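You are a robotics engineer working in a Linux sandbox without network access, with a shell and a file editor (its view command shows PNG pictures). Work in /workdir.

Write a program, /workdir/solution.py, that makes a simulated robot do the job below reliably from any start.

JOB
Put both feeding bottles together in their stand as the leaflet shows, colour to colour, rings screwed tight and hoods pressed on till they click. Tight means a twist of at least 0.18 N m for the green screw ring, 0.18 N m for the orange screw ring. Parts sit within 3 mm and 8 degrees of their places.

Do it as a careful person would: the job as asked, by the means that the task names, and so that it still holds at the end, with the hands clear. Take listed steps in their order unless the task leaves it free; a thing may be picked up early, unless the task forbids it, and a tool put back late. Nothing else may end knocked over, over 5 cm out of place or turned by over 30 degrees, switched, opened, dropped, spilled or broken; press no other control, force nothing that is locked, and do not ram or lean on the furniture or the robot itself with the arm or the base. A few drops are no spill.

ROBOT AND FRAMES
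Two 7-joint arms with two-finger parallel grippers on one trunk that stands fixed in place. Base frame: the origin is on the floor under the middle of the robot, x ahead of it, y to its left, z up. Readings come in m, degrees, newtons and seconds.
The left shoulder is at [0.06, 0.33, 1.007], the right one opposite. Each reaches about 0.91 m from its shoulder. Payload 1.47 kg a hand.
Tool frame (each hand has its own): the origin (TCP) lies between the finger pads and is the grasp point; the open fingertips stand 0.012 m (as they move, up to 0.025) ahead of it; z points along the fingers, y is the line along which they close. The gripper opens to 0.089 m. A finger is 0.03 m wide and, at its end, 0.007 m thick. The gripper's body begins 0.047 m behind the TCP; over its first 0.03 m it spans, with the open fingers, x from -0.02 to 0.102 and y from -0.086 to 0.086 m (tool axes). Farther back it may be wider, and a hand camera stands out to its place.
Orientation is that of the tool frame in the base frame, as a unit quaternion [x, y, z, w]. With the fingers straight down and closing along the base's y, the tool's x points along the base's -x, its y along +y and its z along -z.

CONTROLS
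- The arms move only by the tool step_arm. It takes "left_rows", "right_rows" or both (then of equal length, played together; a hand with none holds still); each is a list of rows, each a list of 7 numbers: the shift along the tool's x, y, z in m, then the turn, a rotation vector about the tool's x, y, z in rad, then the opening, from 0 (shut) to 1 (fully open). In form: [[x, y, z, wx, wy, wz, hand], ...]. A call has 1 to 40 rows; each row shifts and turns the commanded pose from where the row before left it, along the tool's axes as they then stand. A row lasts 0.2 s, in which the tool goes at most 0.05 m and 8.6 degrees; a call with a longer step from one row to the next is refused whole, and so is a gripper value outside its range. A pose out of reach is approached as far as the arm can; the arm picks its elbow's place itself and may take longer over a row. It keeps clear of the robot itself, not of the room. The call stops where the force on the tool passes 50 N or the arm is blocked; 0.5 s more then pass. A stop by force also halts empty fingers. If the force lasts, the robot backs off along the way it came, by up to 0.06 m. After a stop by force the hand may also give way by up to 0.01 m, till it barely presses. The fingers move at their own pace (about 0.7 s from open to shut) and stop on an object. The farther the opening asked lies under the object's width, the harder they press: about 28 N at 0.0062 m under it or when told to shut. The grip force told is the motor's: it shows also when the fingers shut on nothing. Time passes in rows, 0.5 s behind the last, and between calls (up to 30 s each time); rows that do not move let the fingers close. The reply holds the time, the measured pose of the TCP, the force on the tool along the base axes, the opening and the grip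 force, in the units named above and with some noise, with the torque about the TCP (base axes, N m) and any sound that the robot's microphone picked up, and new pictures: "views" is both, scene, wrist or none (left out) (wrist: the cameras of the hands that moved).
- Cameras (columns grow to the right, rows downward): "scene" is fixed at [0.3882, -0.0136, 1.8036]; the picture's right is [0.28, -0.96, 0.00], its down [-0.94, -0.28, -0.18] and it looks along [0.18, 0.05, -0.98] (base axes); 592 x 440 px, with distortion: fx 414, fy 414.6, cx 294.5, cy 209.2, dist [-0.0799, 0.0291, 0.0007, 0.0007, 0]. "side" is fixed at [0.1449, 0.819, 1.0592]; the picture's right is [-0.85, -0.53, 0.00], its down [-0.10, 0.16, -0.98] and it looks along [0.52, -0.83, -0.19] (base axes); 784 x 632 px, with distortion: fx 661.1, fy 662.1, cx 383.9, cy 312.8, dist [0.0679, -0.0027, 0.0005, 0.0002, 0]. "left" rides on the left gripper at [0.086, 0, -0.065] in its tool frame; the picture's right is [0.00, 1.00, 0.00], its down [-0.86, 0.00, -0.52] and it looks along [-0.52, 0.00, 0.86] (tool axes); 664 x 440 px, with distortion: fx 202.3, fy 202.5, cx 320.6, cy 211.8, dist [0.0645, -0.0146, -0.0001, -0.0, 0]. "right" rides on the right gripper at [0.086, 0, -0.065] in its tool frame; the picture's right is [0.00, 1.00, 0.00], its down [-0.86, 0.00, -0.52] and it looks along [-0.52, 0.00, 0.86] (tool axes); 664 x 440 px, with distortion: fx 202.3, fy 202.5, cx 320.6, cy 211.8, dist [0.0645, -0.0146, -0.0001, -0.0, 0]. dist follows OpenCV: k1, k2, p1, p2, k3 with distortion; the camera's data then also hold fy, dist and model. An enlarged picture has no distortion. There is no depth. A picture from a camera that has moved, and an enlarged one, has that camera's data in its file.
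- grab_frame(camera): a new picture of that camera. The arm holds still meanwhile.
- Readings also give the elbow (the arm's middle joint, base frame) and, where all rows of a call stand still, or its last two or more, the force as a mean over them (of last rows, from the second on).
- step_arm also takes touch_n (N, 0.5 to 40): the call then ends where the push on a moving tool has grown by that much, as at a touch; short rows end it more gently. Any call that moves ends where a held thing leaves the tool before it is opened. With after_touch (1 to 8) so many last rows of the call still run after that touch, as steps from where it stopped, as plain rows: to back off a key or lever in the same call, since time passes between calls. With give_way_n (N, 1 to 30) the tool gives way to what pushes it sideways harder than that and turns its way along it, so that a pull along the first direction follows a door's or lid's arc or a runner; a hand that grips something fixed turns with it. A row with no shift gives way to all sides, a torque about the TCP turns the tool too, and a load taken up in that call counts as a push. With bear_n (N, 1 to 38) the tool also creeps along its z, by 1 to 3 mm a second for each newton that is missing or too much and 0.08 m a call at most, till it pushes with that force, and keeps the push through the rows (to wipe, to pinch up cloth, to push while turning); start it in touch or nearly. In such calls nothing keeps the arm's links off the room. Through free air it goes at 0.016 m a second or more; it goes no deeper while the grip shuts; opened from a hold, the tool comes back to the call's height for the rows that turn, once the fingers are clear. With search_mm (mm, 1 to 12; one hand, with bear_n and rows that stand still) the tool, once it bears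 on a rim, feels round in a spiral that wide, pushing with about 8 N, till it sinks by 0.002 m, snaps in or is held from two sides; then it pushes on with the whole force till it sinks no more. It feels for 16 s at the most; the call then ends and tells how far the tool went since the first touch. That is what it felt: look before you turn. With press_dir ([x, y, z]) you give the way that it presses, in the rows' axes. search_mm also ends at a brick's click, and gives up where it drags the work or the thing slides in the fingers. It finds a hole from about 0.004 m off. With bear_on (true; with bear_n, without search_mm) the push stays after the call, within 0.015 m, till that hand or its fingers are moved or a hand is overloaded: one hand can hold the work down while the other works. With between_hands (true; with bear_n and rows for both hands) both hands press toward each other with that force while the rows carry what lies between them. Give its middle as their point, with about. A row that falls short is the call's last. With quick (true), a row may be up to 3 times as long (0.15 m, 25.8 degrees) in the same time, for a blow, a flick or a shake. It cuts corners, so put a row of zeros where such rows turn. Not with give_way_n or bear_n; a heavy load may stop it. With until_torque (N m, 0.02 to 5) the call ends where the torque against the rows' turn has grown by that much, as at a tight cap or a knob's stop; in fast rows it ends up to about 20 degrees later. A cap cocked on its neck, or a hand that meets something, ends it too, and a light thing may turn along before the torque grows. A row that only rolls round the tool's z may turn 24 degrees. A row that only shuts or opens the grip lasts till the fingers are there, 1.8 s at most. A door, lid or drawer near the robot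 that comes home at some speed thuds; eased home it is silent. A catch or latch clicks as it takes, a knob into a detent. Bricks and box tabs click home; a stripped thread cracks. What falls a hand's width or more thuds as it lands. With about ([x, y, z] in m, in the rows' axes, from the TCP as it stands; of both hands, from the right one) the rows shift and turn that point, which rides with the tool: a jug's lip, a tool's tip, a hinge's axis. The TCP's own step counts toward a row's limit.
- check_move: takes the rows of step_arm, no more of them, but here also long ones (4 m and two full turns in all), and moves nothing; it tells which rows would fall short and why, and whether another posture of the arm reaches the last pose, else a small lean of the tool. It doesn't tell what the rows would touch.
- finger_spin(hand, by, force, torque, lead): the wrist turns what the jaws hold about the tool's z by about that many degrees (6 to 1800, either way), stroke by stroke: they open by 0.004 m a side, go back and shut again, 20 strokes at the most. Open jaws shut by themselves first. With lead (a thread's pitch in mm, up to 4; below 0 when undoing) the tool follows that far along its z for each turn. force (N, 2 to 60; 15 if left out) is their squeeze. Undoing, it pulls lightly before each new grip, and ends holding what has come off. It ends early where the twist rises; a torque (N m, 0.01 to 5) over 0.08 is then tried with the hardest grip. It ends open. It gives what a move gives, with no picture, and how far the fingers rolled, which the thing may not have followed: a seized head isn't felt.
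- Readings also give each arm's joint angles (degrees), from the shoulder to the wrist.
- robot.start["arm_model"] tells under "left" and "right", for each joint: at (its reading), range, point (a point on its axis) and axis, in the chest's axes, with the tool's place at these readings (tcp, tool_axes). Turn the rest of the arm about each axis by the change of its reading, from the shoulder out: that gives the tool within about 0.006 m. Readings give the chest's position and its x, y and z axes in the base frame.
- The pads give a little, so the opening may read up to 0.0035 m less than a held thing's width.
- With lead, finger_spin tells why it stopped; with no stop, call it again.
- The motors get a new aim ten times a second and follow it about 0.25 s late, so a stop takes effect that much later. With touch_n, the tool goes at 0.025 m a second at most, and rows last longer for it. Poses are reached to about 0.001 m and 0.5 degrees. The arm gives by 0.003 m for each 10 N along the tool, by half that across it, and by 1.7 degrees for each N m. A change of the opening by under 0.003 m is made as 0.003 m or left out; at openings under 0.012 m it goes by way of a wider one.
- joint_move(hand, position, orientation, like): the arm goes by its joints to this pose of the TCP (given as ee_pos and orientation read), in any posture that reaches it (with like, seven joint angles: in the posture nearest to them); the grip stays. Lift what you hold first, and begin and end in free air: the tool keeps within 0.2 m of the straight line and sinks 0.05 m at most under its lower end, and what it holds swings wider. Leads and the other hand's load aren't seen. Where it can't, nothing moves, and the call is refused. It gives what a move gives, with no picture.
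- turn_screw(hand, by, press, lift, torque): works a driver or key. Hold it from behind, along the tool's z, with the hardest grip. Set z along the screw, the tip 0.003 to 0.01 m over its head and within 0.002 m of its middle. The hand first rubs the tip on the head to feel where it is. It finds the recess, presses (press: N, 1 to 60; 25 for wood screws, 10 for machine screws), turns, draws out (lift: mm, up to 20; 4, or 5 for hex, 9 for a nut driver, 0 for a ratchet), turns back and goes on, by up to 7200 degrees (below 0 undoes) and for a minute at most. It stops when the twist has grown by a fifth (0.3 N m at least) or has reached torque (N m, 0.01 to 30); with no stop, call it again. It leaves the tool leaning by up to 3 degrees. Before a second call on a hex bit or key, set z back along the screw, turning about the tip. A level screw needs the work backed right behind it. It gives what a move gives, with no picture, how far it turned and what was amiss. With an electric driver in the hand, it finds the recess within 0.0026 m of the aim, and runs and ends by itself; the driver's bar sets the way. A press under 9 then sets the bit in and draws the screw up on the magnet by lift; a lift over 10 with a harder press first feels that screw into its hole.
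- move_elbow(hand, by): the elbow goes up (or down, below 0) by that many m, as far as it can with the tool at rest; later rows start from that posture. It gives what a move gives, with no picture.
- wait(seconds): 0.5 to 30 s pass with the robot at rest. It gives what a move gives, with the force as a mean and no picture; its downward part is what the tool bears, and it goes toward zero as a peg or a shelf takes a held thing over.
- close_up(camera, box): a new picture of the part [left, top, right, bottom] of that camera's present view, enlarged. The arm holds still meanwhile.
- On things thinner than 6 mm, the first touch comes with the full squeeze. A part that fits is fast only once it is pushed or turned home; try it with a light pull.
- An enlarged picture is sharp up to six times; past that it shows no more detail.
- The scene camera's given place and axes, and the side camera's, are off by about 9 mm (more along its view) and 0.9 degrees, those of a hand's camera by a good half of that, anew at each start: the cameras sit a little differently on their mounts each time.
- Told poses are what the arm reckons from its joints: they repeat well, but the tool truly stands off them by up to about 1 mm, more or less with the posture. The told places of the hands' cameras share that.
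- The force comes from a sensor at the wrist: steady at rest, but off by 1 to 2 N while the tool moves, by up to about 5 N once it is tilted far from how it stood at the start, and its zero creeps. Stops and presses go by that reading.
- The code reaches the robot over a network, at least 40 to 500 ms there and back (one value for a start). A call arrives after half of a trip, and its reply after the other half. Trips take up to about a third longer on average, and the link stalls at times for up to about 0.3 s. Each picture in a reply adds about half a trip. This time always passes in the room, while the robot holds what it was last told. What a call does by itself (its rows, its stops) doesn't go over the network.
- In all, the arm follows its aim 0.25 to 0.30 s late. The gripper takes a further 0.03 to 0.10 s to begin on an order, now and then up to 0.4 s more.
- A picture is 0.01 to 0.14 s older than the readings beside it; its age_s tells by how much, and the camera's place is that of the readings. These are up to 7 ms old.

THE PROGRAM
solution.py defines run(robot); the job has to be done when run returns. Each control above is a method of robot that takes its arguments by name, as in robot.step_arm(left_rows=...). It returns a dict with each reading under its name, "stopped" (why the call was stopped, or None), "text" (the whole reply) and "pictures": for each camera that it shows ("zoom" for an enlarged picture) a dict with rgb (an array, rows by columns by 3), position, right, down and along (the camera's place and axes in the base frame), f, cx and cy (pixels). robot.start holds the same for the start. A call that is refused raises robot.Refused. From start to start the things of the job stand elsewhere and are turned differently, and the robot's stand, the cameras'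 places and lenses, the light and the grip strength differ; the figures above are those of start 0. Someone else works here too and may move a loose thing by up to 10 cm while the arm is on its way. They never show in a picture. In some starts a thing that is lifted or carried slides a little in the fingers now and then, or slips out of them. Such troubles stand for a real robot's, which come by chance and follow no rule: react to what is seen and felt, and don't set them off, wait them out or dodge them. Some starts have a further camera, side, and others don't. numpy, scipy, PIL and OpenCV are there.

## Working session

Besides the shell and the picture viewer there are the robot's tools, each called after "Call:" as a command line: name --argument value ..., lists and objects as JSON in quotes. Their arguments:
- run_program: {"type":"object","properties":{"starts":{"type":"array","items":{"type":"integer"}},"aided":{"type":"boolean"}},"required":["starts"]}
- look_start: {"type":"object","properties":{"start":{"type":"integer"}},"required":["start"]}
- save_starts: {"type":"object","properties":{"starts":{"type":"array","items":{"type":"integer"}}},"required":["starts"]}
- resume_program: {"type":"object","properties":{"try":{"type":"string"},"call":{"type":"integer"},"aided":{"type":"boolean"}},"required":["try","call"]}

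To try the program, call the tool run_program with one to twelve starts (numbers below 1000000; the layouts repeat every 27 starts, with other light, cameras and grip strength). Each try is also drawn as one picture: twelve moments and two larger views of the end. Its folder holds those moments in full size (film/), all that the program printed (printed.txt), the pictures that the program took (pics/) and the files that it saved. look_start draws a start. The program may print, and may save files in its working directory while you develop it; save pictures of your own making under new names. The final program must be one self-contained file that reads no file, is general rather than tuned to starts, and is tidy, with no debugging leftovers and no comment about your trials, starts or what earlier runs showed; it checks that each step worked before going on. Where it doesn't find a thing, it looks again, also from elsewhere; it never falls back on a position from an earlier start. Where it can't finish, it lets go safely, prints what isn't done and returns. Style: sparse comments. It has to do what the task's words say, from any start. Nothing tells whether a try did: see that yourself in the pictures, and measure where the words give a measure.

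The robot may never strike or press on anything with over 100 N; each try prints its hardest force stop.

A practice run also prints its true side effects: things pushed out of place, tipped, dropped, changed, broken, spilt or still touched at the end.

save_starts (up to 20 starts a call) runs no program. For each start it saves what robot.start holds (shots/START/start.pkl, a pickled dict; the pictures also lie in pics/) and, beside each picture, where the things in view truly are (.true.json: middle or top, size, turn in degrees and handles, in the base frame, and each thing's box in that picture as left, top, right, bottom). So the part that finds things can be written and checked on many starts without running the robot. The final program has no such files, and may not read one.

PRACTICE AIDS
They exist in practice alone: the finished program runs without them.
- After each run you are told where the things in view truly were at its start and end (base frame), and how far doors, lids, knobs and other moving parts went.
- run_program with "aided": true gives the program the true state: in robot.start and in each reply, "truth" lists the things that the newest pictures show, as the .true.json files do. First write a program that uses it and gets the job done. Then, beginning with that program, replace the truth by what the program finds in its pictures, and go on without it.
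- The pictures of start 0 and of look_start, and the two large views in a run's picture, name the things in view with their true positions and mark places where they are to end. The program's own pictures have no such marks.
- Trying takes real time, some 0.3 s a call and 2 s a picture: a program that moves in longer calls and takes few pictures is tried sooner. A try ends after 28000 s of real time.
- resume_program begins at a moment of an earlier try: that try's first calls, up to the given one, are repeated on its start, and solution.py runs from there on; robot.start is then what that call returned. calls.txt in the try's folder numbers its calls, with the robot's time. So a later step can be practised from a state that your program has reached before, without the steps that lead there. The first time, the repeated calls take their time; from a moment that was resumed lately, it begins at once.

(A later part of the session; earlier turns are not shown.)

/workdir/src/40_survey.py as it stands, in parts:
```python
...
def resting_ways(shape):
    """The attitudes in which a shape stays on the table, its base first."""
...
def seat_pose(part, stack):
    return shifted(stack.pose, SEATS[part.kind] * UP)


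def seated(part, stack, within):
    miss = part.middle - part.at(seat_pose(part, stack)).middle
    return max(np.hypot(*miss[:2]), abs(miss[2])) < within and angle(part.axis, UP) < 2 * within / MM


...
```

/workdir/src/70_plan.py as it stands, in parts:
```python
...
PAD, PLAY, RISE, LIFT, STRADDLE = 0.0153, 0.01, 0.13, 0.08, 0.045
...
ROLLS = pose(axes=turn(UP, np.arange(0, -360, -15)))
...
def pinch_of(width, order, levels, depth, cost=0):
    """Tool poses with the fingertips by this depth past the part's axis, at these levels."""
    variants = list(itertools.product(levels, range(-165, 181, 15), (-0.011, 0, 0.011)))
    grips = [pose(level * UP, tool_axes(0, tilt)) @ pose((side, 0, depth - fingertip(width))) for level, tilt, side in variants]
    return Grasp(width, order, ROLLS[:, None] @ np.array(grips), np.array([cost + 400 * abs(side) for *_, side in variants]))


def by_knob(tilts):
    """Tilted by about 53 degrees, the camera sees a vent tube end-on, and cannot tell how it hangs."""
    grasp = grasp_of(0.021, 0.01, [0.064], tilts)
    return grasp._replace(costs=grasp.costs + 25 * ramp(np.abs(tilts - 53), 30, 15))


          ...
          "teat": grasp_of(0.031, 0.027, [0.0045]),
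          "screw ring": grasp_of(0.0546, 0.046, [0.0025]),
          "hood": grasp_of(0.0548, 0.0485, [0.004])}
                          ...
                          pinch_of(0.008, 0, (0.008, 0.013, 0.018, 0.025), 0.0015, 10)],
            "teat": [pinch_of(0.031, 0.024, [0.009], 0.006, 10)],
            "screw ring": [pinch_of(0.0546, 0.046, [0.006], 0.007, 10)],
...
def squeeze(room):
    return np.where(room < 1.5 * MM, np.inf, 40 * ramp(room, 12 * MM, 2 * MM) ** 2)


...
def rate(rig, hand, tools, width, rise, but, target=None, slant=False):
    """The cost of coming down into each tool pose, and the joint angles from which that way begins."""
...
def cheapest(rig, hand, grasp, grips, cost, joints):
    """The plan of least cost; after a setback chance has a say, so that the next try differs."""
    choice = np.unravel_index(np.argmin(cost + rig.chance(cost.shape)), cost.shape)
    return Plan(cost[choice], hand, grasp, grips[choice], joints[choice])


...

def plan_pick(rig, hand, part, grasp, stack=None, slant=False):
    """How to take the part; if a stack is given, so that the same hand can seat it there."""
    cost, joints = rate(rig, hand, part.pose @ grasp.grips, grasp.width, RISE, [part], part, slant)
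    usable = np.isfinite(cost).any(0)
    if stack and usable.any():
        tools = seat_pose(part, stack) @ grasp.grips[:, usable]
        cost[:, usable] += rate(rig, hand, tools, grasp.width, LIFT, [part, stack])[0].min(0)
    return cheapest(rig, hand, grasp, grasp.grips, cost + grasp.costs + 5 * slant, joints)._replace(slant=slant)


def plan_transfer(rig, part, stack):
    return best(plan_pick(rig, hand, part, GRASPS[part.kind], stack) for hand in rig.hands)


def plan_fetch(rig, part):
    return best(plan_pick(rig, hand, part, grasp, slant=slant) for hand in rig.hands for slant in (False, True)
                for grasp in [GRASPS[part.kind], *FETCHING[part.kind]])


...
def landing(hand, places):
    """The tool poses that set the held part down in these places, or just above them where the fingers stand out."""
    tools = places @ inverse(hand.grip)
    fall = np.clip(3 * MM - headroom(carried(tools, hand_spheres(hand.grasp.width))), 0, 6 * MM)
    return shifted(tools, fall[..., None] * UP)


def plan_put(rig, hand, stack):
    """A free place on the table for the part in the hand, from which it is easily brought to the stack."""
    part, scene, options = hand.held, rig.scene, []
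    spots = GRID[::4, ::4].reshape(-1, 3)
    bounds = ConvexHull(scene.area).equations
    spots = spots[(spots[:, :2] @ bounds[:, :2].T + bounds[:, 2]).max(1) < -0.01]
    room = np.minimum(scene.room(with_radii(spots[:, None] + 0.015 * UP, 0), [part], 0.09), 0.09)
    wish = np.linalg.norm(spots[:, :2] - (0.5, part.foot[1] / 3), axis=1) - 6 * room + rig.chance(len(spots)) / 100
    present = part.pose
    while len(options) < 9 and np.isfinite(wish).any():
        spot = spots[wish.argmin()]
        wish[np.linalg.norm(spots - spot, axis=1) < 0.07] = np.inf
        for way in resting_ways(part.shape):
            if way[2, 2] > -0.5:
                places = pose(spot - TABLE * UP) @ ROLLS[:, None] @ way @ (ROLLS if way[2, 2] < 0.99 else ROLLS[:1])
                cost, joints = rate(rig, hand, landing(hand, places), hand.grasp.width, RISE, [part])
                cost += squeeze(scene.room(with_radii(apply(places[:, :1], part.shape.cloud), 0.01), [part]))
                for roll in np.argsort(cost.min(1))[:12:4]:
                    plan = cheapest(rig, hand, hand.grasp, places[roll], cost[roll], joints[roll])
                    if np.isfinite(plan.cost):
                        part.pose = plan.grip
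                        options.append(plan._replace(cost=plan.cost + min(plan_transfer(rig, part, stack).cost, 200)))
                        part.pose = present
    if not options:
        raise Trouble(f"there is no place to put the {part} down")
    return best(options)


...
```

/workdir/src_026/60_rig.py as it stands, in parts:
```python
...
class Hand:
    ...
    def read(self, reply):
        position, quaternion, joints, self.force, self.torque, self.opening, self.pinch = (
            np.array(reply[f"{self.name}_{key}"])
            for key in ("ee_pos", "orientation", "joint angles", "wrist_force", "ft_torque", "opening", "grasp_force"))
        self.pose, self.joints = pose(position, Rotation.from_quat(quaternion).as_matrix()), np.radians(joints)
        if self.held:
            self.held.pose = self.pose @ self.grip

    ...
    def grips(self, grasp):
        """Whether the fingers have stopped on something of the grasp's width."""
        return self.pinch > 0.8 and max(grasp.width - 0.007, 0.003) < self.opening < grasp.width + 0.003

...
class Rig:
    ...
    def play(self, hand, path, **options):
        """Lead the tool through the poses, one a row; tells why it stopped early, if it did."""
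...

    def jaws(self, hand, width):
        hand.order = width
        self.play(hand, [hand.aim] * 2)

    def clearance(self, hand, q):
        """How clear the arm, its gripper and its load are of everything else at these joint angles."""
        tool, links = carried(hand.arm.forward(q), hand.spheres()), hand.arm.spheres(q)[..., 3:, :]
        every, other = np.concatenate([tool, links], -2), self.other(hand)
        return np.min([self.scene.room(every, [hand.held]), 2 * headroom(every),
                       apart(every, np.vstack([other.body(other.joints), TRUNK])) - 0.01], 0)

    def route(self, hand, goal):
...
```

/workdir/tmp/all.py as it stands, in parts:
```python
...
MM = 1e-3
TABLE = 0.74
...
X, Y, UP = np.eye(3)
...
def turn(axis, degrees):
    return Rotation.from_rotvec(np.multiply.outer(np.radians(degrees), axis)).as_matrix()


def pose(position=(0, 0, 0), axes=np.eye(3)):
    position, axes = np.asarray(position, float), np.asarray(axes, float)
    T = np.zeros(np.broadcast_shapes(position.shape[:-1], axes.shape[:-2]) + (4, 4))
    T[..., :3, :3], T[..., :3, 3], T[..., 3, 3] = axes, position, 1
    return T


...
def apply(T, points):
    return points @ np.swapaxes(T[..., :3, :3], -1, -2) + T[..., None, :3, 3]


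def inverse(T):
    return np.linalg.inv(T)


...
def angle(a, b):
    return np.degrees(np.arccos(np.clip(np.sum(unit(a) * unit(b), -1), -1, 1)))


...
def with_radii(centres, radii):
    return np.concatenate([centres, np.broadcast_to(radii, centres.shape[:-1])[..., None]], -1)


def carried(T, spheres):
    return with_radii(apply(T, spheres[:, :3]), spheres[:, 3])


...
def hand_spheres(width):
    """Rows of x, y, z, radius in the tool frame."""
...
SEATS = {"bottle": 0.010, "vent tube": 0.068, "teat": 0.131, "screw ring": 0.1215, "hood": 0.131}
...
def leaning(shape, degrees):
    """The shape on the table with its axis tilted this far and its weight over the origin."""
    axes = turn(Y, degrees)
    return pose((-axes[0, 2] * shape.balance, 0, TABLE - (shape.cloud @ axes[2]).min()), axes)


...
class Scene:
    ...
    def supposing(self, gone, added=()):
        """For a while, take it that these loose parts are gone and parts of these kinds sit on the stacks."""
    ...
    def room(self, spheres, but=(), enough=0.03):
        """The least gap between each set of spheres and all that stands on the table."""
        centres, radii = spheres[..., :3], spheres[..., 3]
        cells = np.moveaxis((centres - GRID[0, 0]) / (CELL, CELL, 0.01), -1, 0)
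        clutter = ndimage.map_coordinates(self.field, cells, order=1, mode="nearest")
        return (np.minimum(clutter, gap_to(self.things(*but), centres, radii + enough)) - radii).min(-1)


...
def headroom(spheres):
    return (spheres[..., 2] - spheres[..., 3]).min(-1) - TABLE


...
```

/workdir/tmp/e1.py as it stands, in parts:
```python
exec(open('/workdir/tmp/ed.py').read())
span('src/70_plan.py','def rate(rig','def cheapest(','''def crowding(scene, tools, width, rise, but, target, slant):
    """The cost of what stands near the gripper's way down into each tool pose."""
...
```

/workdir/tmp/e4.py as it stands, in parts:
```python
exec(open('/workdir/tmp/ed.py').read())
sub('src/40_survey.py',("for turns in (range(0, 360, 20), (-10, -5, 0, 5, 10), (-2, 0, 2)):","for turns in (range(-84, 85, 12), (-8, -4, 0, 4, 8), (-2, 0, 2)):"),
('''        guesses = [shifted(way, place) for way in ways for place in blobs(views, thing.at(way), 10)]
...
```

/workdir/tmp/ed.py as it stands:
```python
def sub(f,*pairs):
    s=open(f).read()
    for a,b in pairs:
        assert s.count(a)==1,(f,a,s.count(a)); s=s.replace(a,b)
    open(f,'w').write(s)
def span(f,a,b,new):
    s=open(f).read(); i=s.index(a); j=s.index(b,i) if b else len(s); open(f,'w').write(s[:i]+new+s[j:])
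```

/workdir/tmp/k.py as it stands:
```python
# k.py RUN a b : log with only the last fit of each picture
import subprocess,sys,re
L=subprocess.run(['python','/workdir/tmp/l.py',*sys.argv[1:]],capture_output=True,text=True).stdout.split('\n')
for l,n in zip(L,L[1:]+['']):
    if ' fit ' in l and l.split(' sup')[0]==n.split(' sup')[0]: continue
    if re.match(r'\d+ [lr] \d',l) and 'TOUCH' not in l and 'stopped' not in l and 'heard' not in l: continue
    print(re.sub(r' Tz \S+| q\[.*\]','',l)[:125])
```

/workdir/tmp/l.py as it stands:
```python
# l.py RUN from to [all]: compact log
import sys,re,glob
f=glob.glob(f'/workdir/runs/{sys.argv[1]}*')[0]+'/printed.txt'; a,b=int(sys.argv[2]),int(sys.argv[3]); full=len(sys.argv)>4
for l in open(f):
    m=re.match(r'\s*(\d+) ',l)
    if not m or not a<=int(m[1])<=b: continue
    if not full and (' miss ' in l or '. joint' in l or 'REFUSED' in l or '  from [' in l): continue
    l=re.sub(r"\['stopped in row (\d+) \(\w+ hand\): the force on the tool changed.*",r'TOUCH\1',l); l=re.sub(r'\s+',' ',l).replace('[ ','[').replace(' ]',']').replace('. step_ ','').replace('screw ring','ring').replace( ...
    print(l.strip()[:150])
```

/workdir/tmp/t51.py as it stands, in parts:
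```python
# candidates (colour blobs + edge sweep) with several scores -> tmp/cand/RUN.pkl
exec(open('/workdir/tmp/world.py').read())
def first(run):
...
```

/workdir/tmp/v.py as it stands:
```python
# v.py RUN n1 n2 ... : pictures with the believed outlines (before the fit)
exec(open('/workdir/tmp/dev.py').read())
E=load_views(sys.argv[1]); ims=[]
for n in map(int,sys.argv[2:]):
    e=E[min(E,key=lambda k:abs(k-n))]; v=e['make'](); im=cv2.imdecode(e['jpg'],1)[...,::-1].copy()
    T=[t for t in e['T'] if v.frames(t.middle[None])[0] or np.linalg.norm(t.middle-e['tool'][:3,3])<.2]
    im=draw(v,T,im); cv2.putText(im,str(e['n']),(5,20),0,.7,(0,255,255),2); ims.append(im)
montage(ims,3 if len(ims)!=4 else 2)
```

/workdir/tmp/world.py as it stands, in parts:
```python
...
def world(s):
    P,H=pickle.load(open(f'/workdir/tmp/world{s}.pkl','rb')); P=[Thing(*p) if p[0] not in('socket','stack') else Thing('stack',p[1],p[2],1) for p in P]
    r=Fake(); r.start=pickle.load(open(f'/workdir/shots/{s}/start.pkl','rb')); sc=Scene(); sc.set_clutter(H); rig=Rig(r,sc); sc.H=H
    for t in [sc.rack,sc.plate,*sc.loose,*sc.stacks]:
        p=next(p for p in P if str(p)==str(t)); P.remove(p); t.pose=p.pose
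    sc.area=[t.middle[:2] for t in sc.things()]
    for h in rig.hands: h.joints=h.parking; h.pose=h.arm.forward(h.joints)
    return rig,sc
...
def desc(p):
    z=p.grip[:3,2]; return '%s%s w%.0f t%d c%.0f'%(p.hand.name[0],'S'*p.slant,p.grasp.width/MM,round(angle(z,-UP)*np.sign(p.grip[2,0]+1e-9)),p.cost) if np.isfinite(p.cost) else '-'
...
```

```bash
cd /workdir && grep -n "TROUBLE" runs/027_start121/printed.txt | cut -c1-170; python3 tmp/l.py 027_start121 205 222 | cut -c1-200; python3 tmp/l.py 027_start121 262 283 | cut -c1-200;  python3 tmp/l.py 027_start121 326 334 | cut -c1-200
```

```text
287:218   !! TROUBLE stopped in row 1 (left hand): the held thing left the tool; the commanded pose is now the measured one
290:219  !! TROUBLE stopped in row 4 (left hand): the held thing left the tool; the commanded pose is now the measured one
330:269   !! TROUBLE stopped in row 2 (left hand): the held thing left the tool; the commanded pose is now the measured one
349:281   !! TROUBLE stopped in row 2 (left hand): the held thing left the tool; the commanded pose is now the measured one
391:331   !! TROUBLE stopped in row 2 (right hand): the held thing left the tool; the commanded pose is now the measured one
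205 fit teat sup 1.00 n 82 mv [1.3 2.2 2.1] 0.8 err [0.1 1.1 2.1] tilt 0.8/0
205 rating 0.47 score 0.87
205 > add teat orange stack
205 > pick left tilt 0 cost 0 w31 q[45, 27, 0, 92, 0, 61, 0] teat
209 l 2 [360.3 450.4 1079.8] F [-0.1 0. 0.1] Tz 0.02 op 40.8 0.2
212 fit teat sup 0.94 n 87 mv [0.5 -1.1 0.] 0.0 err [-0.2 0.6 0.] tilt 0.0/0
213 l 17 [477.8 -90.4 818.5] F [0. -0.1 0.] Tz 0.03 op 40.8 0.1
214 fit teat sup 0.96 n 79 mv [0.3 -0.6 0.] 0.0 err [0.1 0. 0.] tilt 0.0/0
215 l 1 [478.3 -91.2 818.5] F [0. 0. 0.2] Tz 0.02 op 40.8 0.1
216 l 17 [477.8 -91.4 768.8] F [-0.2 0.1 0.2] Tz 0.03 op 40.8 0.0
217 l 2 [477.8 -91.3 769.1] F [-0.3 0.1 0.3] Tz 0.03 op 26.0 21.9
218 l 10 [477.7 -91.2 772.] F [-0.2 0. 0.2] Tz 0.02 op 29.3 6.8 ['stopped in row 1 (left hand): the held thing left the tool; the commanded pose is no
218 !! TROUBLE stopped in row 1 (left hand): the held thing left the tool; the commanded pose is now the measured one
218 > recover
219 l 9 [477.5 -91. 789.7] F [0. -0.3 0.] Tz 0.03 op 27.2 0.1 ['stopped in row 4 (left hand): the held thing left the tool; the commanded pose is now 
219 !! TROUBLE stopped in row 4 (left hand): the held thing left the tool; the commanded pose is now the measured one
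219 > recover
220 l 18 [477.4 -90.8 964.9] F [0. 0.1 -0.3] Tz 0.03 op 27.2 0.2
220 > survey
264 fit teat sup 0.99 n 86 mv [0.3 -1.5 0.] 0.0 err [-0. 0.4 0.] tilt 0.0/0
265 l 17 [477. -91.6 817.4] F [-0.3 0.2 -0.1] Tz 0.03 op 41.2 0.0
266 fit teat sup 0.99 n 79 mv [0.4 -0.3 0.] 0.0 err [0.3 0.2 0.] tilt 0.0/0
267 l 1 [477.4 -91.8 818.] F [-0.2 0. -0.4] Tz 0.03 op 41.2 0.1
268 l 17 [477.4 -91.5 769.4] F [0. 0.1 -0.1] Tz 0.05 op 41.2 0.1
269 l 2 [477.3 -91.4 769.6] F [0. 0.1 -0.1] Tz 0.05 op 28.3 4.4 ['stopped in row 2 (left hand): the held thing left the tool; the commanded pose is no
269 !! TROUBLE stopped in row 2 (left hand): the held thing left the tool; the commanded pose is now the measured one
269 > recover
270 l 2 [477.4 -91.4 769.6] F [0. 0.2 -0.1] Tz 0.05 op 38.0 0.0
271 l 10 [477.3 -91.7 817.8] F [-0.2 0.1 -0.3] Tz 0.03 op 38.0 0.1
272 l 15 [477.4 -91.6 964.4] F [-0.1 0.1 -0.3] Tz 0.03 op 38.0 0.0
272 > add teat orange stack
272 > pick left tilt 15 cost 5 w31 q[48, 18, -2, 110, -6, 38, 21] teat
273 l 2 [477.5 -91.5 963.9] F [-0.1 0.2 -0.2] Tz 0.03 op 41.2 0.1
276 fit teat sup 0.96 n 99 mv [-0.3 0.6 0.] 0.0 err [-1. 0.8 0.] tilt 0.0/0
277 l 17 [476.1 -90.9 820.2] F [0.1 0. -0.3] Tz 0.05 op 41.2 0.1
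278 fit teat sup 0.94 n 88 mv [0.1 -0.3 0.] 0.0 err [-0.9 0.5 0.] tilt 0.0/0
279 l 1 [476.1 -91. 820.5] F [0. 0. -0.2] Tz 0.05 op 41.2 0.0
280 l 17 [476.8 -90.9 772.5] F [-0.1 0. -0.1] Tz 0.05 op 41.2 0.1
281 l 2 [476.8 -90.9 772.8] F [-0.4 0.3 0.4] Tz 0.04 op 28.3 3.7 ['stopped in row 2 (left hand): the held thing left the tool; the commanded pose is n
281 !! TROUBLE stopped in row 2 (left hand): the held thing left the tool; the commanded pose is now the measured one
281 > recover
282 l 2 [476.9 -90.8 772.8] F [-0.1 0. -0.1] Tz 0.04 op 38.0 0.1
283 l 10 [476.1 -90.9 820.2] F [0. 0.2 -0.2] Tz 0.03 op 38.0 0.1
326 fit teat sup 0.95 n 84 mv [1. -1. 0.] 0.0 err [-0.2 1.7 0.] tilt 0.0/0
327 r 17 [477.2 -89.8 817.9] F [-0.3 0.2 0.2] Tz 0.02 op 40.4 0.0
328 fit teat sup 0.90 n 80 mv [-0.1 -0.4 0.] 0.0 err [-0.3 1.2 0.] tilt 0.0/0
329 r 1 [477.6 -91.1 817.6] F [-0.4 0.2 0.1] Tz 0.01 op 40.4 0.0
330 r 17 [478. -90.5 769.4] F [-0.5 0.3 0.2] Tz 0.02 op 40.4 0.1
331 r 2 [478. -90.6 769.6] F [-0.8 0.3 0.1] Tz 0.01 op 28.3 3.3 ['stopped in row 2 (right hand): the held thing left the tool; the commanded pose is n
331 !! TROUBLE stopped in row 2 (right hand): the held thing left the tool; the commanded pose is now the measured one
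331 > recover
332 r 2 [478. -90.6 769.6] F [-0.6 0.1 0.1] Tz 0.02 op 38.7 0.3
333 r 10 [477.6 -90.8 818.] F [-0.5 0.4 0.] Tz 0.01 op 38.7 0.2
334 r 15 [477.3 -90.6 964.3] F [-0.6 0.3 -0.2] Tz 0.01 op 38.7 0.1
334 > add teat orange stack
334 > pick right tilt 15 cost 5 w31 q[30, -2, 0, 136, 0, 31, 0] teat
```

```bash
cd /workdir && python3 tmp/k.py 027_start125 176 226; python3 tmp/l.py 027_start126 482 490 | cut -c1-150; cat tmp/t51.out | wc -l
```

```text
177 fit teat sup 0.95 n 78 mv [-0.6 -0.4 0.] 0.0 err [-1.6 -0.6 0.] tilt 0.0/0
183 fit teat sup 0.77 n 44 mv [0.7 0.5 -0.8] 0.8 err [-1.2 0.6 -1.7] tilt 0.9/0
183 > seat right green stack
186 fit teat sup 0.89 n 46 mv [1.4 0.8 -0.5] 1.6 err [-0.9 -0.3 -1.4] tilt 1.7/0
186 fit green stack sup 0.90 n 315 mv [-0.6 0.3 -0.] 0.0 err [-0.2 0.3 0.] tilt 0.0/0
189 fit teat sup 0.91 n 43 mv [1.3 0.6 0.2] 0.8 err [-1. 0.3 -1.] tilt 0.6/0
189 fit green stack sup 0.85 n 227 mv [-0.2 0.6 0.] 0.0 err [-0.4 0.9 0.] tilt 0.0/0
191 r 25 [617.6 -22.8 911.8] F [0.1 0. 0.6] op 28.5 2.9 TOUCH11
192 fit teat sup 0.91 n 44 mv [1.7 0.9 0.6] 0.5 err [-0.3 0.3 -1.] tilt 0.4/1
193 r 40 [617.7 -23.1 910.8] F [-0.1 0.1 0.4] op 28.5 3.7 TOUCH12
194 fit teat sup 0.86 n 44 mv [1.8 1. 0.9] 0.1 err [-1. 0.3 -1.] tilt 0.3/1
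195 r 40 [619.5 -21.9 909.9] F [-0.2 -0.1 1.] op 30.7 10.0 TOUCH11
196 fit teat sup 0.75 n 55 mv [-0. -0.1 0.2] 0.2 err [4.3 2.5 -3.] tilt 26.8/5
197 r 40 [619.2 -22.7 909.] F [-0.8 0.1 2.5] op 31.3 11.0 TOUCH12
198 fit teat sup 0.79 n 56 mv [0.1 -0. -0.1] 0.3 err [3.9 2.7 -0.6] tilt 24.4/6
199 r 37 [617.6 -23.7 908.9] F [-0.6 -0.2 2.4] op 31.3 11.0 TOUCH9
200 fit teat sup 0.63 n 51 mv [0.3 0.3 -0.4] 1.2 err [-7.5 -3.8 -9.6] tilt 10.9/5
201 r 39 [619.3 -22. 900.2] F [-1. 0.1 2.7] op 31.3 11.4 TOUCH36
202 fit teat sup 0.58 n 98 mv [-0.6 -0.2 0.] 0.8 err [16.4 9.9 8.8] tilt 29.4/2
202 !! TROUBLE the teat did not go down onto its seat
202 > recover
204 > add teat green stack
204 > seat right green stack
207 fit teat sup 1.00 n 46 mv [-0.7 2.6 3.2] 4.1 err [-0.4 0.8 -0.1] tilt 4.3/4
207 fit green stack sup 0.83 n 313 mv [0.8 -0.1 -0.] 0.0 err [0.4 0.8 0.] tilt 0.0/0
210 fit teat sup 0.98 n 45 mv [-0.1 0.4 0.4] 0.7 err [-0.5 0.9 -0.] tilt 0.6/0
210 fit green stack sup 0.83 n 219 mv [-0.4 -0.2 0.] 0.0 err [-0. 0.6 0.] tilt 0.0/0
212 r 25 [618.8 -27.3 899.4] F [-0.1 0.3 0.5] op 31.3 11.5 TOUCH21
213 fit teat sup 0.98 n 45 mv [-0. 0.2 0.3] 0.7 err [-0.8 1.1 0.] tilt 0.8/0
216 > inspect right teat green stack
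217 fit teat sup 0.95 n 88 mv [-0.5 1. 1.6] 0.4 err [-1.1 0.5 1.6] tilt 0.4/0
217 rating 0.42 score 0.84
217 > add teat orange stack
217 > pick right tilt 0 cost 0 w31 teat
222 fit teat sup 0.98 n 86 mv [-1.3 1.6 0.] 0.0 err [-0.5 0.4 0.] tilt 0.0/0
224 fit teat sup 0.00 n 79 mv [-0.6 0.4 0.] 0.0 err [59.9 -17.2 0.] tilt 0.0/0
224 !! TROUBLE the teat is not where it was
224 > recover
225 > survey

482 r 1 [649.6 -31.6 947.7] F [-0.3 -0.3 0.1] Tz 0.00 op 55.3 27.0
483 r 32 [649.8 -31.3 896.9] F [-0.4 0.2 0.9] Tz 0.00 op 55.3 27.2 TOUCH30
484 fit green hood sup 1.00 n 90 mv [0.2 0. 0.1] 0.0 err [-1. -0.4 -1.] tilt 0.4/0
484 fit green hood sup 1.00 n 90 mv [0.2 0.1 0.1] 0.1 err [-1. -0.4 -1.] tilt 0.3/0
485 r 2 [649.8 -31.4 896.8] F [-0.2 0. 0.3] Tz 0.00 op 67.3 0.1
486 r 3 [649.7 -31.5 941.6] F [-0.3 0. -0.5] Tz -0.01 op 67.3 0.1
487 r 3 [650. -31.5 976.1] F [-0.1 0.1 -0.2] Tz -0.01 op 67.3 0.0
487 > inspect right green hood green stack
488 fit green hood sup 0.72 n 100 mv [0.2 -0. -3.6] 0.6 err [-1.2 -0.5 -3.6] tilt 0.6/0
488 rating 0.24 score 0.88
488 !! TROUBLE the green hood does not sit right
488 > recover
488 > survey
2
```

```bash
cd /workdir && python3 tmp/v.py 027_start125 194 196 198 200 202 213; python3 tmp/l.py 027_start125 195 196 | cut -c1-150; cat tmp/s.py
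```

```text
195 r 40 [619.5 -21.9 909.9] F [-0.2 -0.1 1.] Tz 0.01 op 30.7 10.0 TOUCH11
196 fit teat sup 0.80 n 44 mv [0.2 0.1 0.2] 0.5 err [-2.9 -1.6 -1.9] tilt 0.6/5
196 fit teat sup 0.72 n 46 mv [2.8 1.6 1.7] 3.1 err [-0.2 -0.1 -0.4] tilt 3.0/5
196 fit teat sup 0.84 n 47 mv [1.2 0.6 3.9] 7.2 err [0. -0.1 -0.6] tilt 4.7/5
196 fit teat sup 0.65 n 83 mv [0.1 0.2 0.1] 1.0 err [8.6 5.1 -0.3] tilt 35.0/5
196 fit teat sup 0.79 n 47 mv [0.1 -0.1 0.1] 1.4 err [-0.7 -0.5 -1.9] tilt 4.5/5
196 fit teat sup 0.76 n 51 mv [0.5 0.2 -0.1] 0.2 err [-3.3 -2. -5.2] tilt 0.2/5
196 fit teat sup 0.72 n 88 mv [-0.2 -0.2 0.5] 0.4 err [17.5 10.2 7.3] tilt 36.4/5
196 fit teat sup 0.74 n 91 mv [-0.9 -0.6 0.2] 0.6 err [18.3 10.6 9.2] tilt 33.6/5
196 fit teat sup 0.66 n 80 mv [0.5 0.3 -0.] 2.8 err [12.4 7.2 -5.] tilt 50.8/5
196 fit teat sup 0.52 n 85 mv [-0.1 -0. 0.2] 0.7 err [18.3 10.7 6.5] tilt 45.7/5
196 fit teat sup 0.75 n 55 mv [-0. -0.1 0.2] 0.2 err [4.3 2.5 -3.] tilt 26.8/5
# s.py RUN n:kind ... : fit a thing in a view and colour outline points by support
exec(open('/workdir/tmp/dev.py').read())
def supported(t,v,others,span=.6*MM):
    p,tg,sd,pa=visible_outline(t,v,others); n=unit(np.cross(tg,p-v.eye)); n*=np.where(np.sum(n*sd,1)<0,-1,1)[:,None]
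    off,tr,px=v.edges(p,n,pa,span); ok=(np.abs(off)<3*(.4*px+.1*MM))
    return p,ok&(tr>.03),pa
if __name__=='__main__':
  ims=[]
  for a in sys.argv[1:]:
    run,n,kind=a.split(':'); E=load_views(run if '_' in run else '*_start'+run); e=E[min(E,key=lambda k:abs(k-int(n)))]; v=e['make']()
    t=e['held'] if kind=='held' else min((t for t in e['T'] if t.kind.startswith(kind)),key=lambda t:angle(t.middle-v.eye,v.axes[:,2])); o=[x for x in e['T'] if x is not t]
    t,s=fit_thing(t,[v],o,(1,1,1,1,1,1)); p,ok,pa=supported(t,v,o); im=cv2.imdecode(e['jpg'],1)[...,::-1].copy()
    for u,k in zip(np.rint(v.project(p)).astype(int),ok): cv2.circle(im,u.tolist(),2,(255,255,0) if k else (0,0,255),-1)
    cv2.putText(im,'%s %.2f'%(a,ok.mean()),(5,20),0,.7,(0,255,255),2); ims.append(im)
  montage(ims,3 if len(ims)!=4 else 2)
```

View /workdir/tmp/a.png

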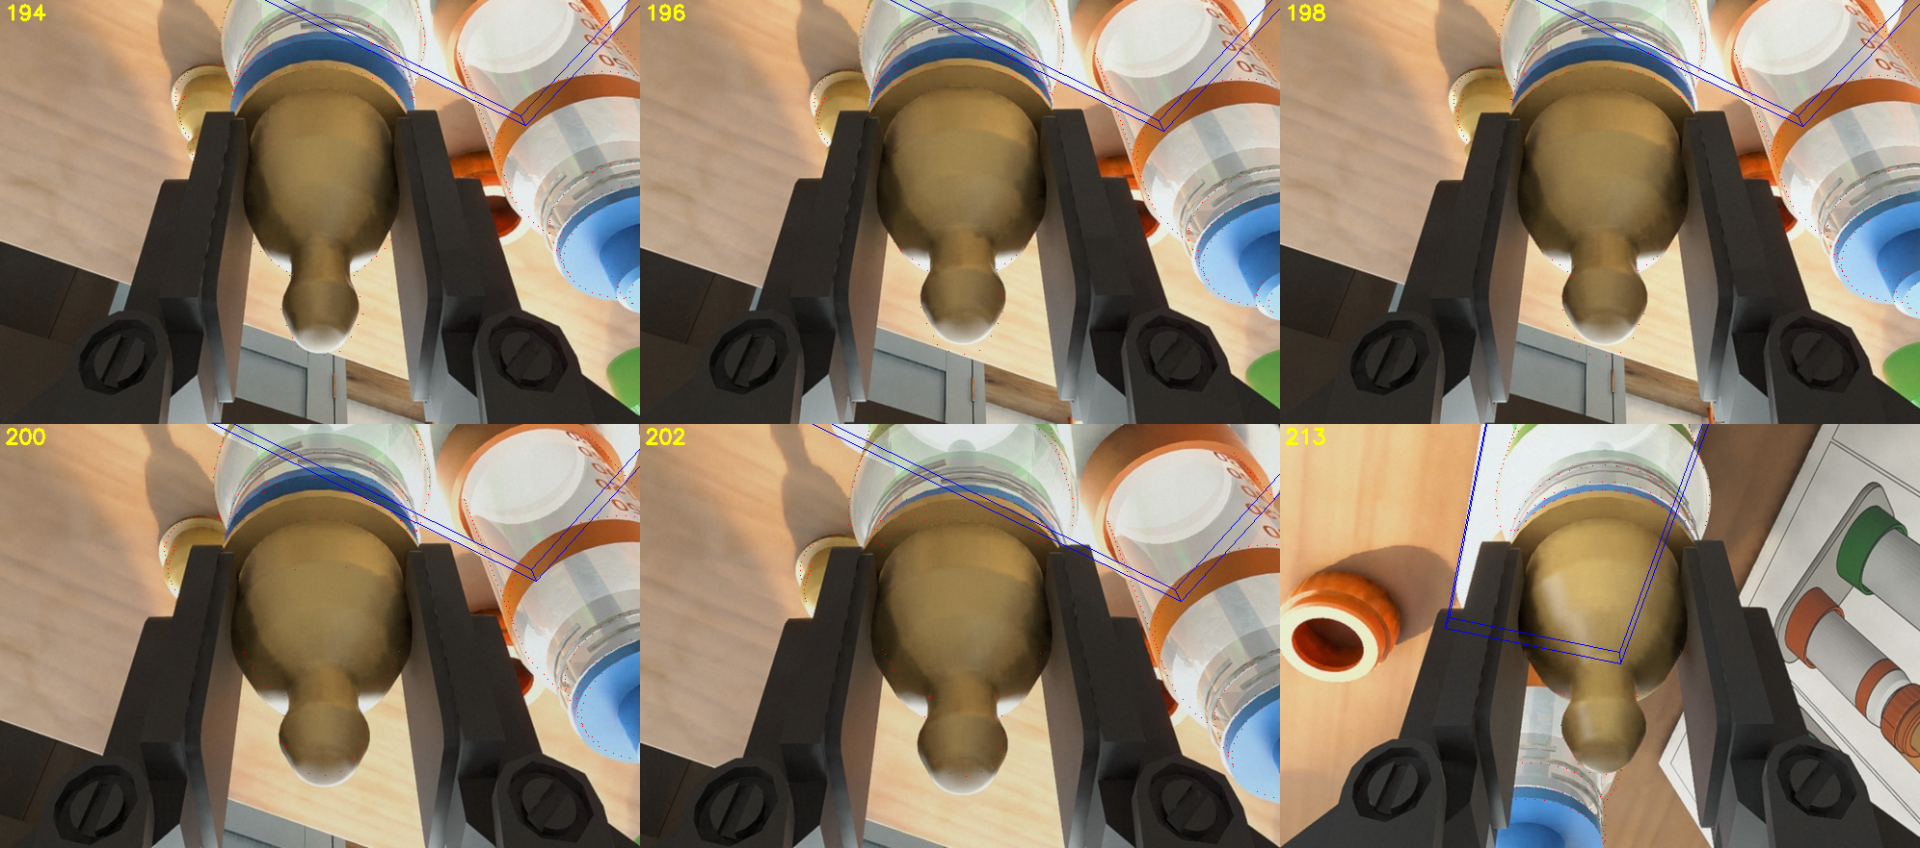

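```bash
cd /workdir && cat > tmp/e2.py <<'EOF'
exec(open('/workdir/tmp/ed.py').read())
sub('src/60_rig.py',('''    def jaws(self, hand, width):
        hand.order = width
        self.play(hand, [hand.aim] * 2)
''','''    def jaws(self, hand, width):
        """Set the opening, and wait till the fingers are there or have come to rest on something."""
        hand.order, before = width, np.inf
        for _ in range(5):
            # A part that gives in the grip is apt to be reported as having left it.
            with contextlib.suppress(Trouble):
                self.play(hand, [hand.aim] * 2)
            if abs(hand.opening - before) < 0.4 * MM or (abs(hand.opening - width) < 2 * MM and hand.pinch < 0.8):
                break
            before = hand.opening
'''))
sub('src/40_survey.py',('''    return max(np.hypot(*miss[:2]), abs(miss[2])) < within''','''    return max(np.hypot(*miss[:2]), miss[2], -miss[2] / 2) < within'''))
sub('src/70_plan.py',('''def plan_pick(rig, hand, part, grasp, stack=None, slant=False):
    """How to take the part; if a stack is given, so that the same hand can seat it there."""
    cost, joints = rate(rig, hand, part.pose @ grasp.grips, grasp.width, RISE, [part], part, slant)
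    usable = np.isfinite(cost).any(0)
    if stack and usable.any():
        tools = seat_pose(part, stack) @ grasp.grips[:, usable]
        cost[:, usable] += rate(rig, hand, tools, grasp.width, LIFT, [part, stack])[0].min(0)
''','''def setting_cost(part, grasp):
    """The cost of those variants of a grasp that can set the part down only on its side or its head."""
    tools = np.array(resting_ways(part.shape))[:, None, None] @ grasp.grips[::12]
    able = (angle(tools[..., :3, 2], -UP) < 70) & (headroom(carried(tools, hand_spheres(grasp.width))) > -3 * MM)
    return np.where(able.any(1), 60 * np.arange(len(tools))[:, None], 60 * len(tools)).min(0)


def plan_pick(rig, hand, part, grasp, stack=None, slant=False):
    """How to take the part so that the same hand can seat it on the stack, or else set it down."""
    cost, joints = rate(rig, hand, part.pose @ grasp.grips, grasp.width, RISE, [part], part, slant)
    usable = np.isfinite(cost).any(0)
    if stack is None:
        cost += setting_cost(part, grasp)
    elif usable.any():
        tools = seat_pose(part, stack) @ grasp.grips[:, usable]
        cost[:, usable] += rate(rig, hand, tools, grasp.width, LIFT, [part, stack])[0].min(0)
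'''))
EOF
python3 tmp/e2.py; cat > tmp/t52.py <<'EOF'
# toppled parts: which plans exist
exec(open('/workdir/tmp/world.py').read())
rig,sc=world(int(sys.argv[1]))
for kind in sys.argv[2:]:
    kind={'ring':'screw ring','vent':'vent tube'}.get(kind,kind)
    p=[p for p in sc.loose if p.kind==kind][0]; ways=resting_ways(p.shape); print(kind,[round(angle(w[:3,2],UP)) for w in ways])
    earlier=list(SEATS)[:list(SEATS).index(kind)]
    with sc.supposing([o for o in sc.loose if o.kind in earlier],earlier):
      home=p.pose
      for w in ways[1:]:
        for hd in ((0,120,240) if w[2,2]>-.99 else (0,)):
            p.pose=pose(home[:3,3]*(1,1,0),turn(UP,hd))@w; out=[]
            for k in range(3):
                t=plan_transfer(rig,p,sc.stacks[0]); out.append('T '+desc(t))
                if t.cost<45: break
                f=plan_fetch(rig,p); out.append('F '+desc(f))
                if not np.isfinite(f.cost) or f.cost>t.cost-15: break
                h=f.hand; h.held,h.grasp,h.grip=p,f.grasp,inverse(f.grip)
                q=plan_put(rig,h,sc.stacks[0]); h.held=None; p.pose=q.grip; out.append('-> %.0f c%.0f'%(angle(p.axis,UP),q.cost))
            print(' ',round(angle(w[:3,2],UP)),hd,' | '.join(out),flush=True)
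      p.pose=home
EOF
timeout 550 python3 tmp/t52.py 20 teat ring hood bottle; cat tmp/t51.out | wc -l
```

```text
teat [0, 113]
  113 0 T - | F l w31 t120 c76 | -> 113 c201 | T - | F l w31 t120 c75 | -> 113 c201 | T - | F l w31 t120 c75 | -> 113 c201
  113 120 T - | F l w31 t-105 c77 | -> 113 c201 | T - | F l w31 t-105 c76 | -> 113 c201 | T - | F l w31 t-105 c76 | -> 113 c201
  113 240 T - | F l w31 t-120 c78 | -> 113 c201 | T - | F l w31 t-120 c76 | -> 113 c201 | T - | F l w31 t-120 c76 | -> 113 c201
screw ring [0, 90, 180]
  90 0 T l w55 t75 c14
  90 120 T l w55 t75 c16
  90 240 T l w55 t75 c15
  180 0 T - | F l w55 t150 c79 | -> 90 c26 | T l w55 t75 c14
hood [0, 90, 112, 180]
  90 0 T r w55 t75 c16
  90 120 T r w55 t75 c18
  90 240 T r w55 t75 c18
  112 0 T r w55 t75 c19
  112 120 T r w55 t75 c21
  112 240 T r w55 t75 c22
  180 0 T - | F r w55 t150 c75 | -> 90 c25 | T l w55 t75 c16
bottle [0, 90, 180]
  90 0 T r w54 t75 c18
  90 120 T r w54 t60 c16
  90 240 T r w54 t60 c17
  180 0 T - | F r w54 t150 c75 | -> 90 c29 | T r w54 t60 c16
8
```

```bash
cd /workdir && python3 tmp/v.py 027_start128 308 314 318 329 335 338; grep -n " op " runs/027_start128/printed.txt | awk -F: '$1>404 && $1<470' | cut -c1-120 | head -20
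```

```text
405:303    . step_ r 2 [ 469.7 -330.6 1061.5] F [ 0.5 -0.2 -0.3] Tz 0.00 op 40.9 0.0  
406:304    . joint r  [ 666.6 -371.7  908.4] F [ 0.8 -0.4 -0.7] Tz 0.01 op 40.9 0.0 dq 3 
408:307    . step_ r 17 [ 667.7 -374.2  824.8] F [ 0.8 -0.4 -0.4] Tz 0.00 op 40.9 0.1  
412:309    . step_ r 1 [ 667.  -375.1  824.8] F [ 0.7 -0.4 -0.6] Tz 0.01 op 40.9 0.0  
413:310    . step_ r 15 [ 667.  -373.6  780.8] F [ 0.9 -0.7 -0.4] Tz 0.02 op 40.9 0.1  
415:311    . step_ r 2 [ 667.9 -372.4  781.9] F [1.9 0.6 2. ] Tz 0.03 op 29.3 15.7  
416:312    . step_ r 10 [ 667.1 -372.6  826.5] F [ 0.8 -0.9 -0.6] Tz 0.03 op 28.7 16.3  
418:313    . step_ r 4 [ 667.3 -373.1  880.7] F [ 0.7 -0.6 -0.6] Tz 0.02 op 28.7 16.5  
442:315  . step_ r 11 [ 667.2 -372.6  982.6] F [ 0.2 -0.3 -0.5] Tz 0.01 op 28.7 15.9  
446:316   . joint r  [ 556.9 -141.7  910.3] F [ 0.7 -0.6 -0.5] Tz 0.04 op 28.7 16.4 dq 3 
467:319   . step_ r 2 [ 557.  -140.5  880. ] F [ 0.5 -0.9 -0.5] Tz 0.05 op 28.7 16.8  
468:320   . step_ r 31 [ 556.6 -141.   781.8] F [ 1.2 -0.8 -0.2] Tz 0.05 op 28.7 16.2  ['stopped in row 31 (right hand):
469:321   . step_ r 2 [ 556.6 -141.   781.8] F [ 0.9 -0.5 -0.5] Tz 0.04 op 40.9 0.0  
```

View /workdir/tmp/a.png

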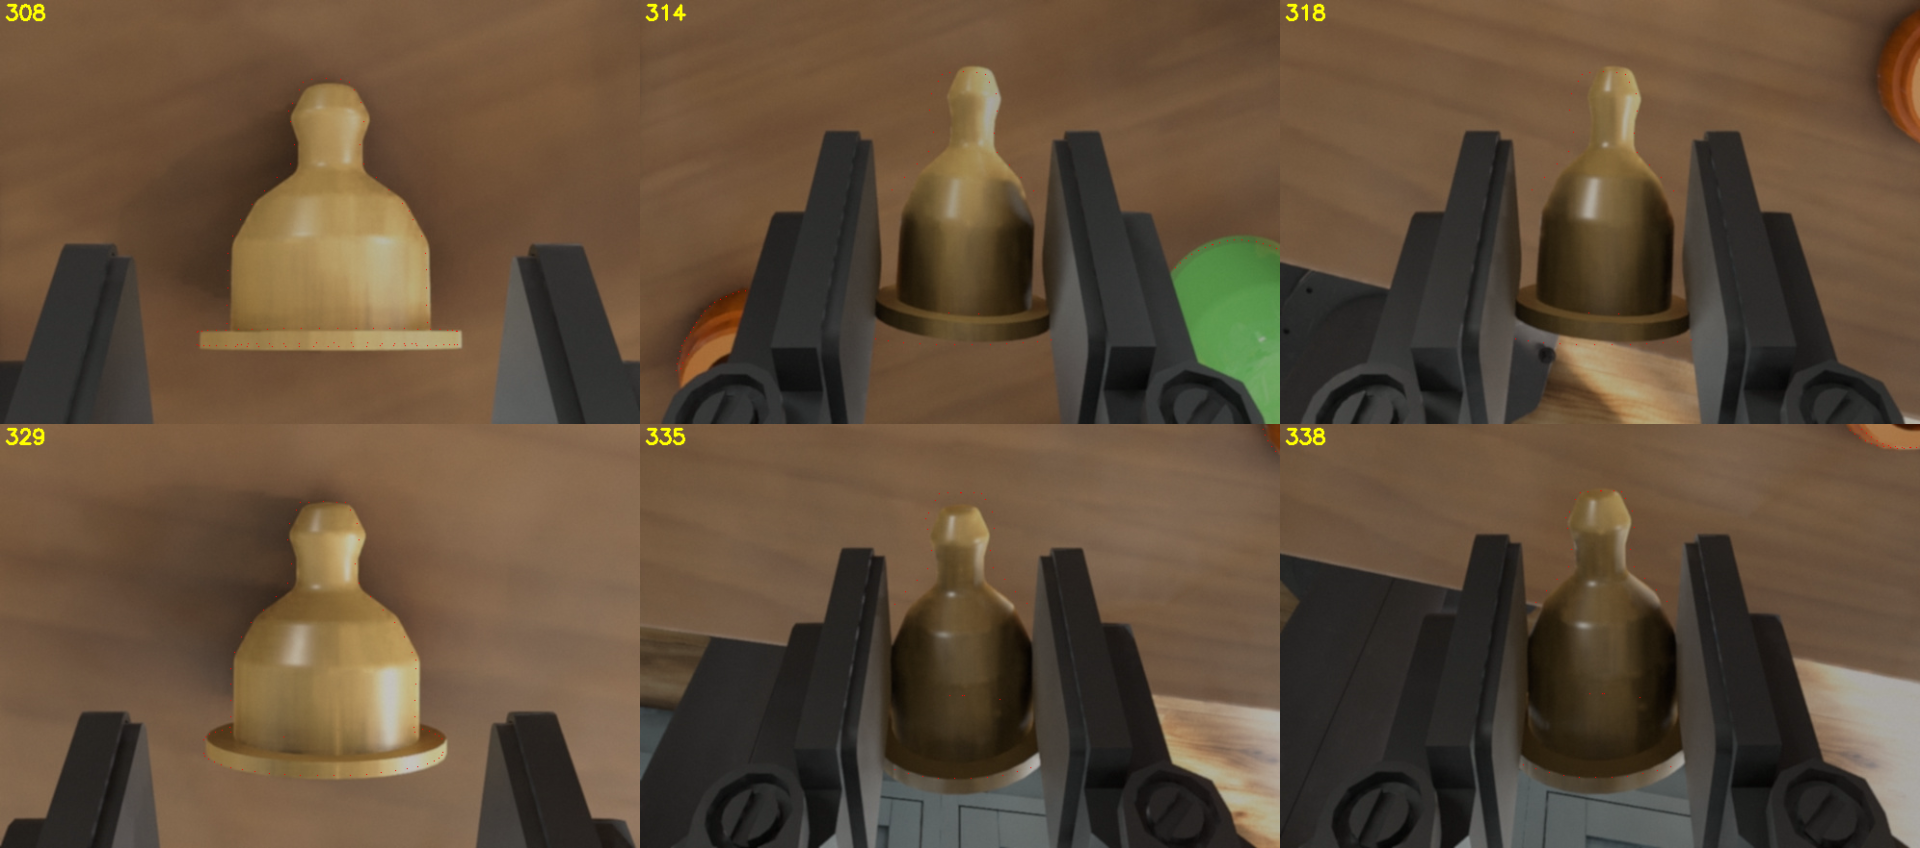

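```bash
cd /workdir && cat > tmp/e3.py <<'EOF'
exec(open('/workdir/tmp/ed.py').read())
sub('src/70_plan.py',('''"teat": [pinch_of(0.031, 0.024, [0.009], 0.006, 10)],''','''"teat": [pinch_of(0.0404, 0.0345, [0.001], 0.007, 10)],'''))
span('src/70_plan.py','def setting_cost(','def plan_pick(','''def setting_ways(part):
    """The attitudes in which a part may be let go, with their costs. A teat that is only tipped drops onto its base."""
    ways = [(way, 60 * rank) for rank, way in enumerate(resting_ways(part.shape))]
    return ways + [(leaning(part.shape, 40), 15)] * (part.kind == "teat")


def at_rest(place):
    return pose((*place[:2, 3], TABLE)) if place[2, 2] > 0.7 else place


def setting_cost(part, grasp):
    """For each variant of the grasp, the cost of the best way in which it can set the part down."""
    ways, costs = map(np.array, zip(*setting_ways(part)))
    tools = ways[:, None, None] @ grasp.grips[::12]
    able = (angle(tools[..., :3, 2], -UP) < 70) & (headroom(carried(tools, hand_spheres(grasp.width))) > -3 * MM)
    return np.where(able.any(1), costs[:, None], 240).min(0)


''')
span('src/70_plan.py','        for way in resting_ways(part.shape):\n            if way[2, 2] > -0.5:','    if not options:','''        for way, way_cost in setting_ways(part):
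            places = pose(spot - TABLE * UP) @ ROLLS[:, None] @ way @ (ROLLS if way[2, 2] < 0.99 else ROLLS[:1])
            cost, joints = rate(rig, hand, landing(hand, places), hand.grasp.width, RISE, [part])
            cost += way_cost + squeeze(scene.room(with_radii(apply(places[:, :1], part.shape.cloud), 0.01), [part]))
            for roll in np.argsort(cost.min(1))[:12:4]:
                plan = cheapest(rig, hand, hand.grasp, places[roll], cost[roll], joints[roll])
                if plan.cost < min((option.cost for option in options), default=np.inf):
                    part.pose = at_rest(plan.grip)
                    options.append(plan._replace(cost=plan.cost + min(plan_transfer(rig, part, stack).cost, 200)))
                    part.pose = present
        tried += bool(options)
''')
sub('src/70_plan.py',('''    present = part.pose
    while len(options) < 9 and np.isfinite(wish).any():''','''    present, tried = part.pose, 0
    while tried < 4 and np.isfinite(wish).any():'''))
sub('src/80_job.py',('''        part.pose = plan.grip

''','''        part.pose = at_rest(plan.grip)

'''))
EOF
python3 tmp/e3.py; sed -i 's/p.pose=q.grip;/p.pose=at_rest(q.grip);/' tmp/t52.py; timeout 550 python3 tmp/t52.py 20 teat ring; cat tmp/t51.out | wc -l
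```

```text
teat [0, 113]
  113 0 T - | F l w40 t105 c28 | -> 0 c41 | T r w31 t30 c9
  113 120 T - | F l w40 t105 c33 | -> 0 c38 | T r w31 t30 c9
  113 240 T - | F l w40 t105 c30 | -> 0 c41 | T r w31 t30 c9
screw ring [0, 90, 180]
  90 0 T l w55 t75 c14
  90 120 T l w55 t75 c16
  90 240 T l w55 t75 c15
  180 0 T - | F l w55 t150 c79 | -> 90 c86 | T l w55 t75 c14
13
```

```bash
cd /workdir && cat tmp/t35.py; sleep 420; cat tmp/t51.out | wc -l
```

```text
# in-hand estimator on saved views, against the truth
exec(open('/workdir/tmp/cal.py').read())
import types
CRE=1; K=float(sys.argv[1]); src=open('/workdir/src/20_shapes.py').read()
if CRE<1:
    import textwrap; a=src.index('    def outline(self, eye):'); b=src.index('class Blocks')
    code=textwrap.dedent(src[a:b]).replace("edge, side = faces[0] != faces[1], before + normal","edge, side = (faces[0] != faces[1]) | (faces[0] & (before @ normal < np.cos(np.radians(%f)))), before + normal"%(CRE*100)); exec(code); Lathe.outline=outline
rng=np.random.default_rng(0); R=collections.defaultdict(list)
for run in sorted(glob.glob('/workdir/runs/025*')):
  for e in load_views(run.split('/')[-1]).values():
    t=e['held']
    if not t or e['pic']['f']<420: continue
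    name={'bottle':t.colour+' feeding bottle','teat':'teat','vent tube':'vent tube'}.get(t.kind,str(t)); C=[x for x in e['truth'] if x['name']==name]
    if not C: continue
    x=min(C,key=lambda x:np.linalg.norm(x['centre']-t.middle))
    if x['tilt']>4 or np.linalg.norm(x['centre']-t.middle)>.02 or (t.kind!='vent tube' and rng.random()>.4): continue
    v=e['make'](); T=e['tool']; true=np.array(x['centre']); others=[o for o in e['T'] if o is not t]
    P=shifted(t.pose,true-t.middle); P=shifted(about(T[:3,3],turn(T[:3,1],rng.normal(0,3*K)))@P,T[:3,:3]@(rng.normal(0,1.5*MM*K,3)*(1,0,1)))
    t.pose=P; hand=types.SimpleNamespace(grips=lambda g:True,grasp=GRASPS[t.kind],held=t,pose=T,opening=e['opening']); job=Job.__new__(Job); job.scene=types.SimpleNamespace(things=lambda *b:others)
    _f=fit_thing; S=[]
    def fit_thing(*a,**k):
        r=_f(*a,**k); S.append(r[1]); return r
    try: job.feel(hand,v); err=np.linalg.norm(t.middle-true)/MM
    except Trouble: err=99
    fit_thing=_f
    if err>4: print(run[-3:],e['n'],t,'%.1f'%err,max(S),len(visible_outline(t,v,others)[0]))
    tilt=angle(T[:3,2],-t.axis)*np.sign(T[:3,0]@t.axis); R[t.kind+(' endon' if t.kind=='vent tube' and tilt>30 else '')].append((err,max(S),abs(angle(t.axis,UP)-x['tilt'])))
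for k,a in R.items(): a=np.array(a); print(CRE,k,len(a),'err',np.percentile(a[:,0],(50,90,100)),'sup',np.percentile(a[:,1],(0,10,50)),'tilt',np.percentile(a[:,2],(50,90,100)))
39
```

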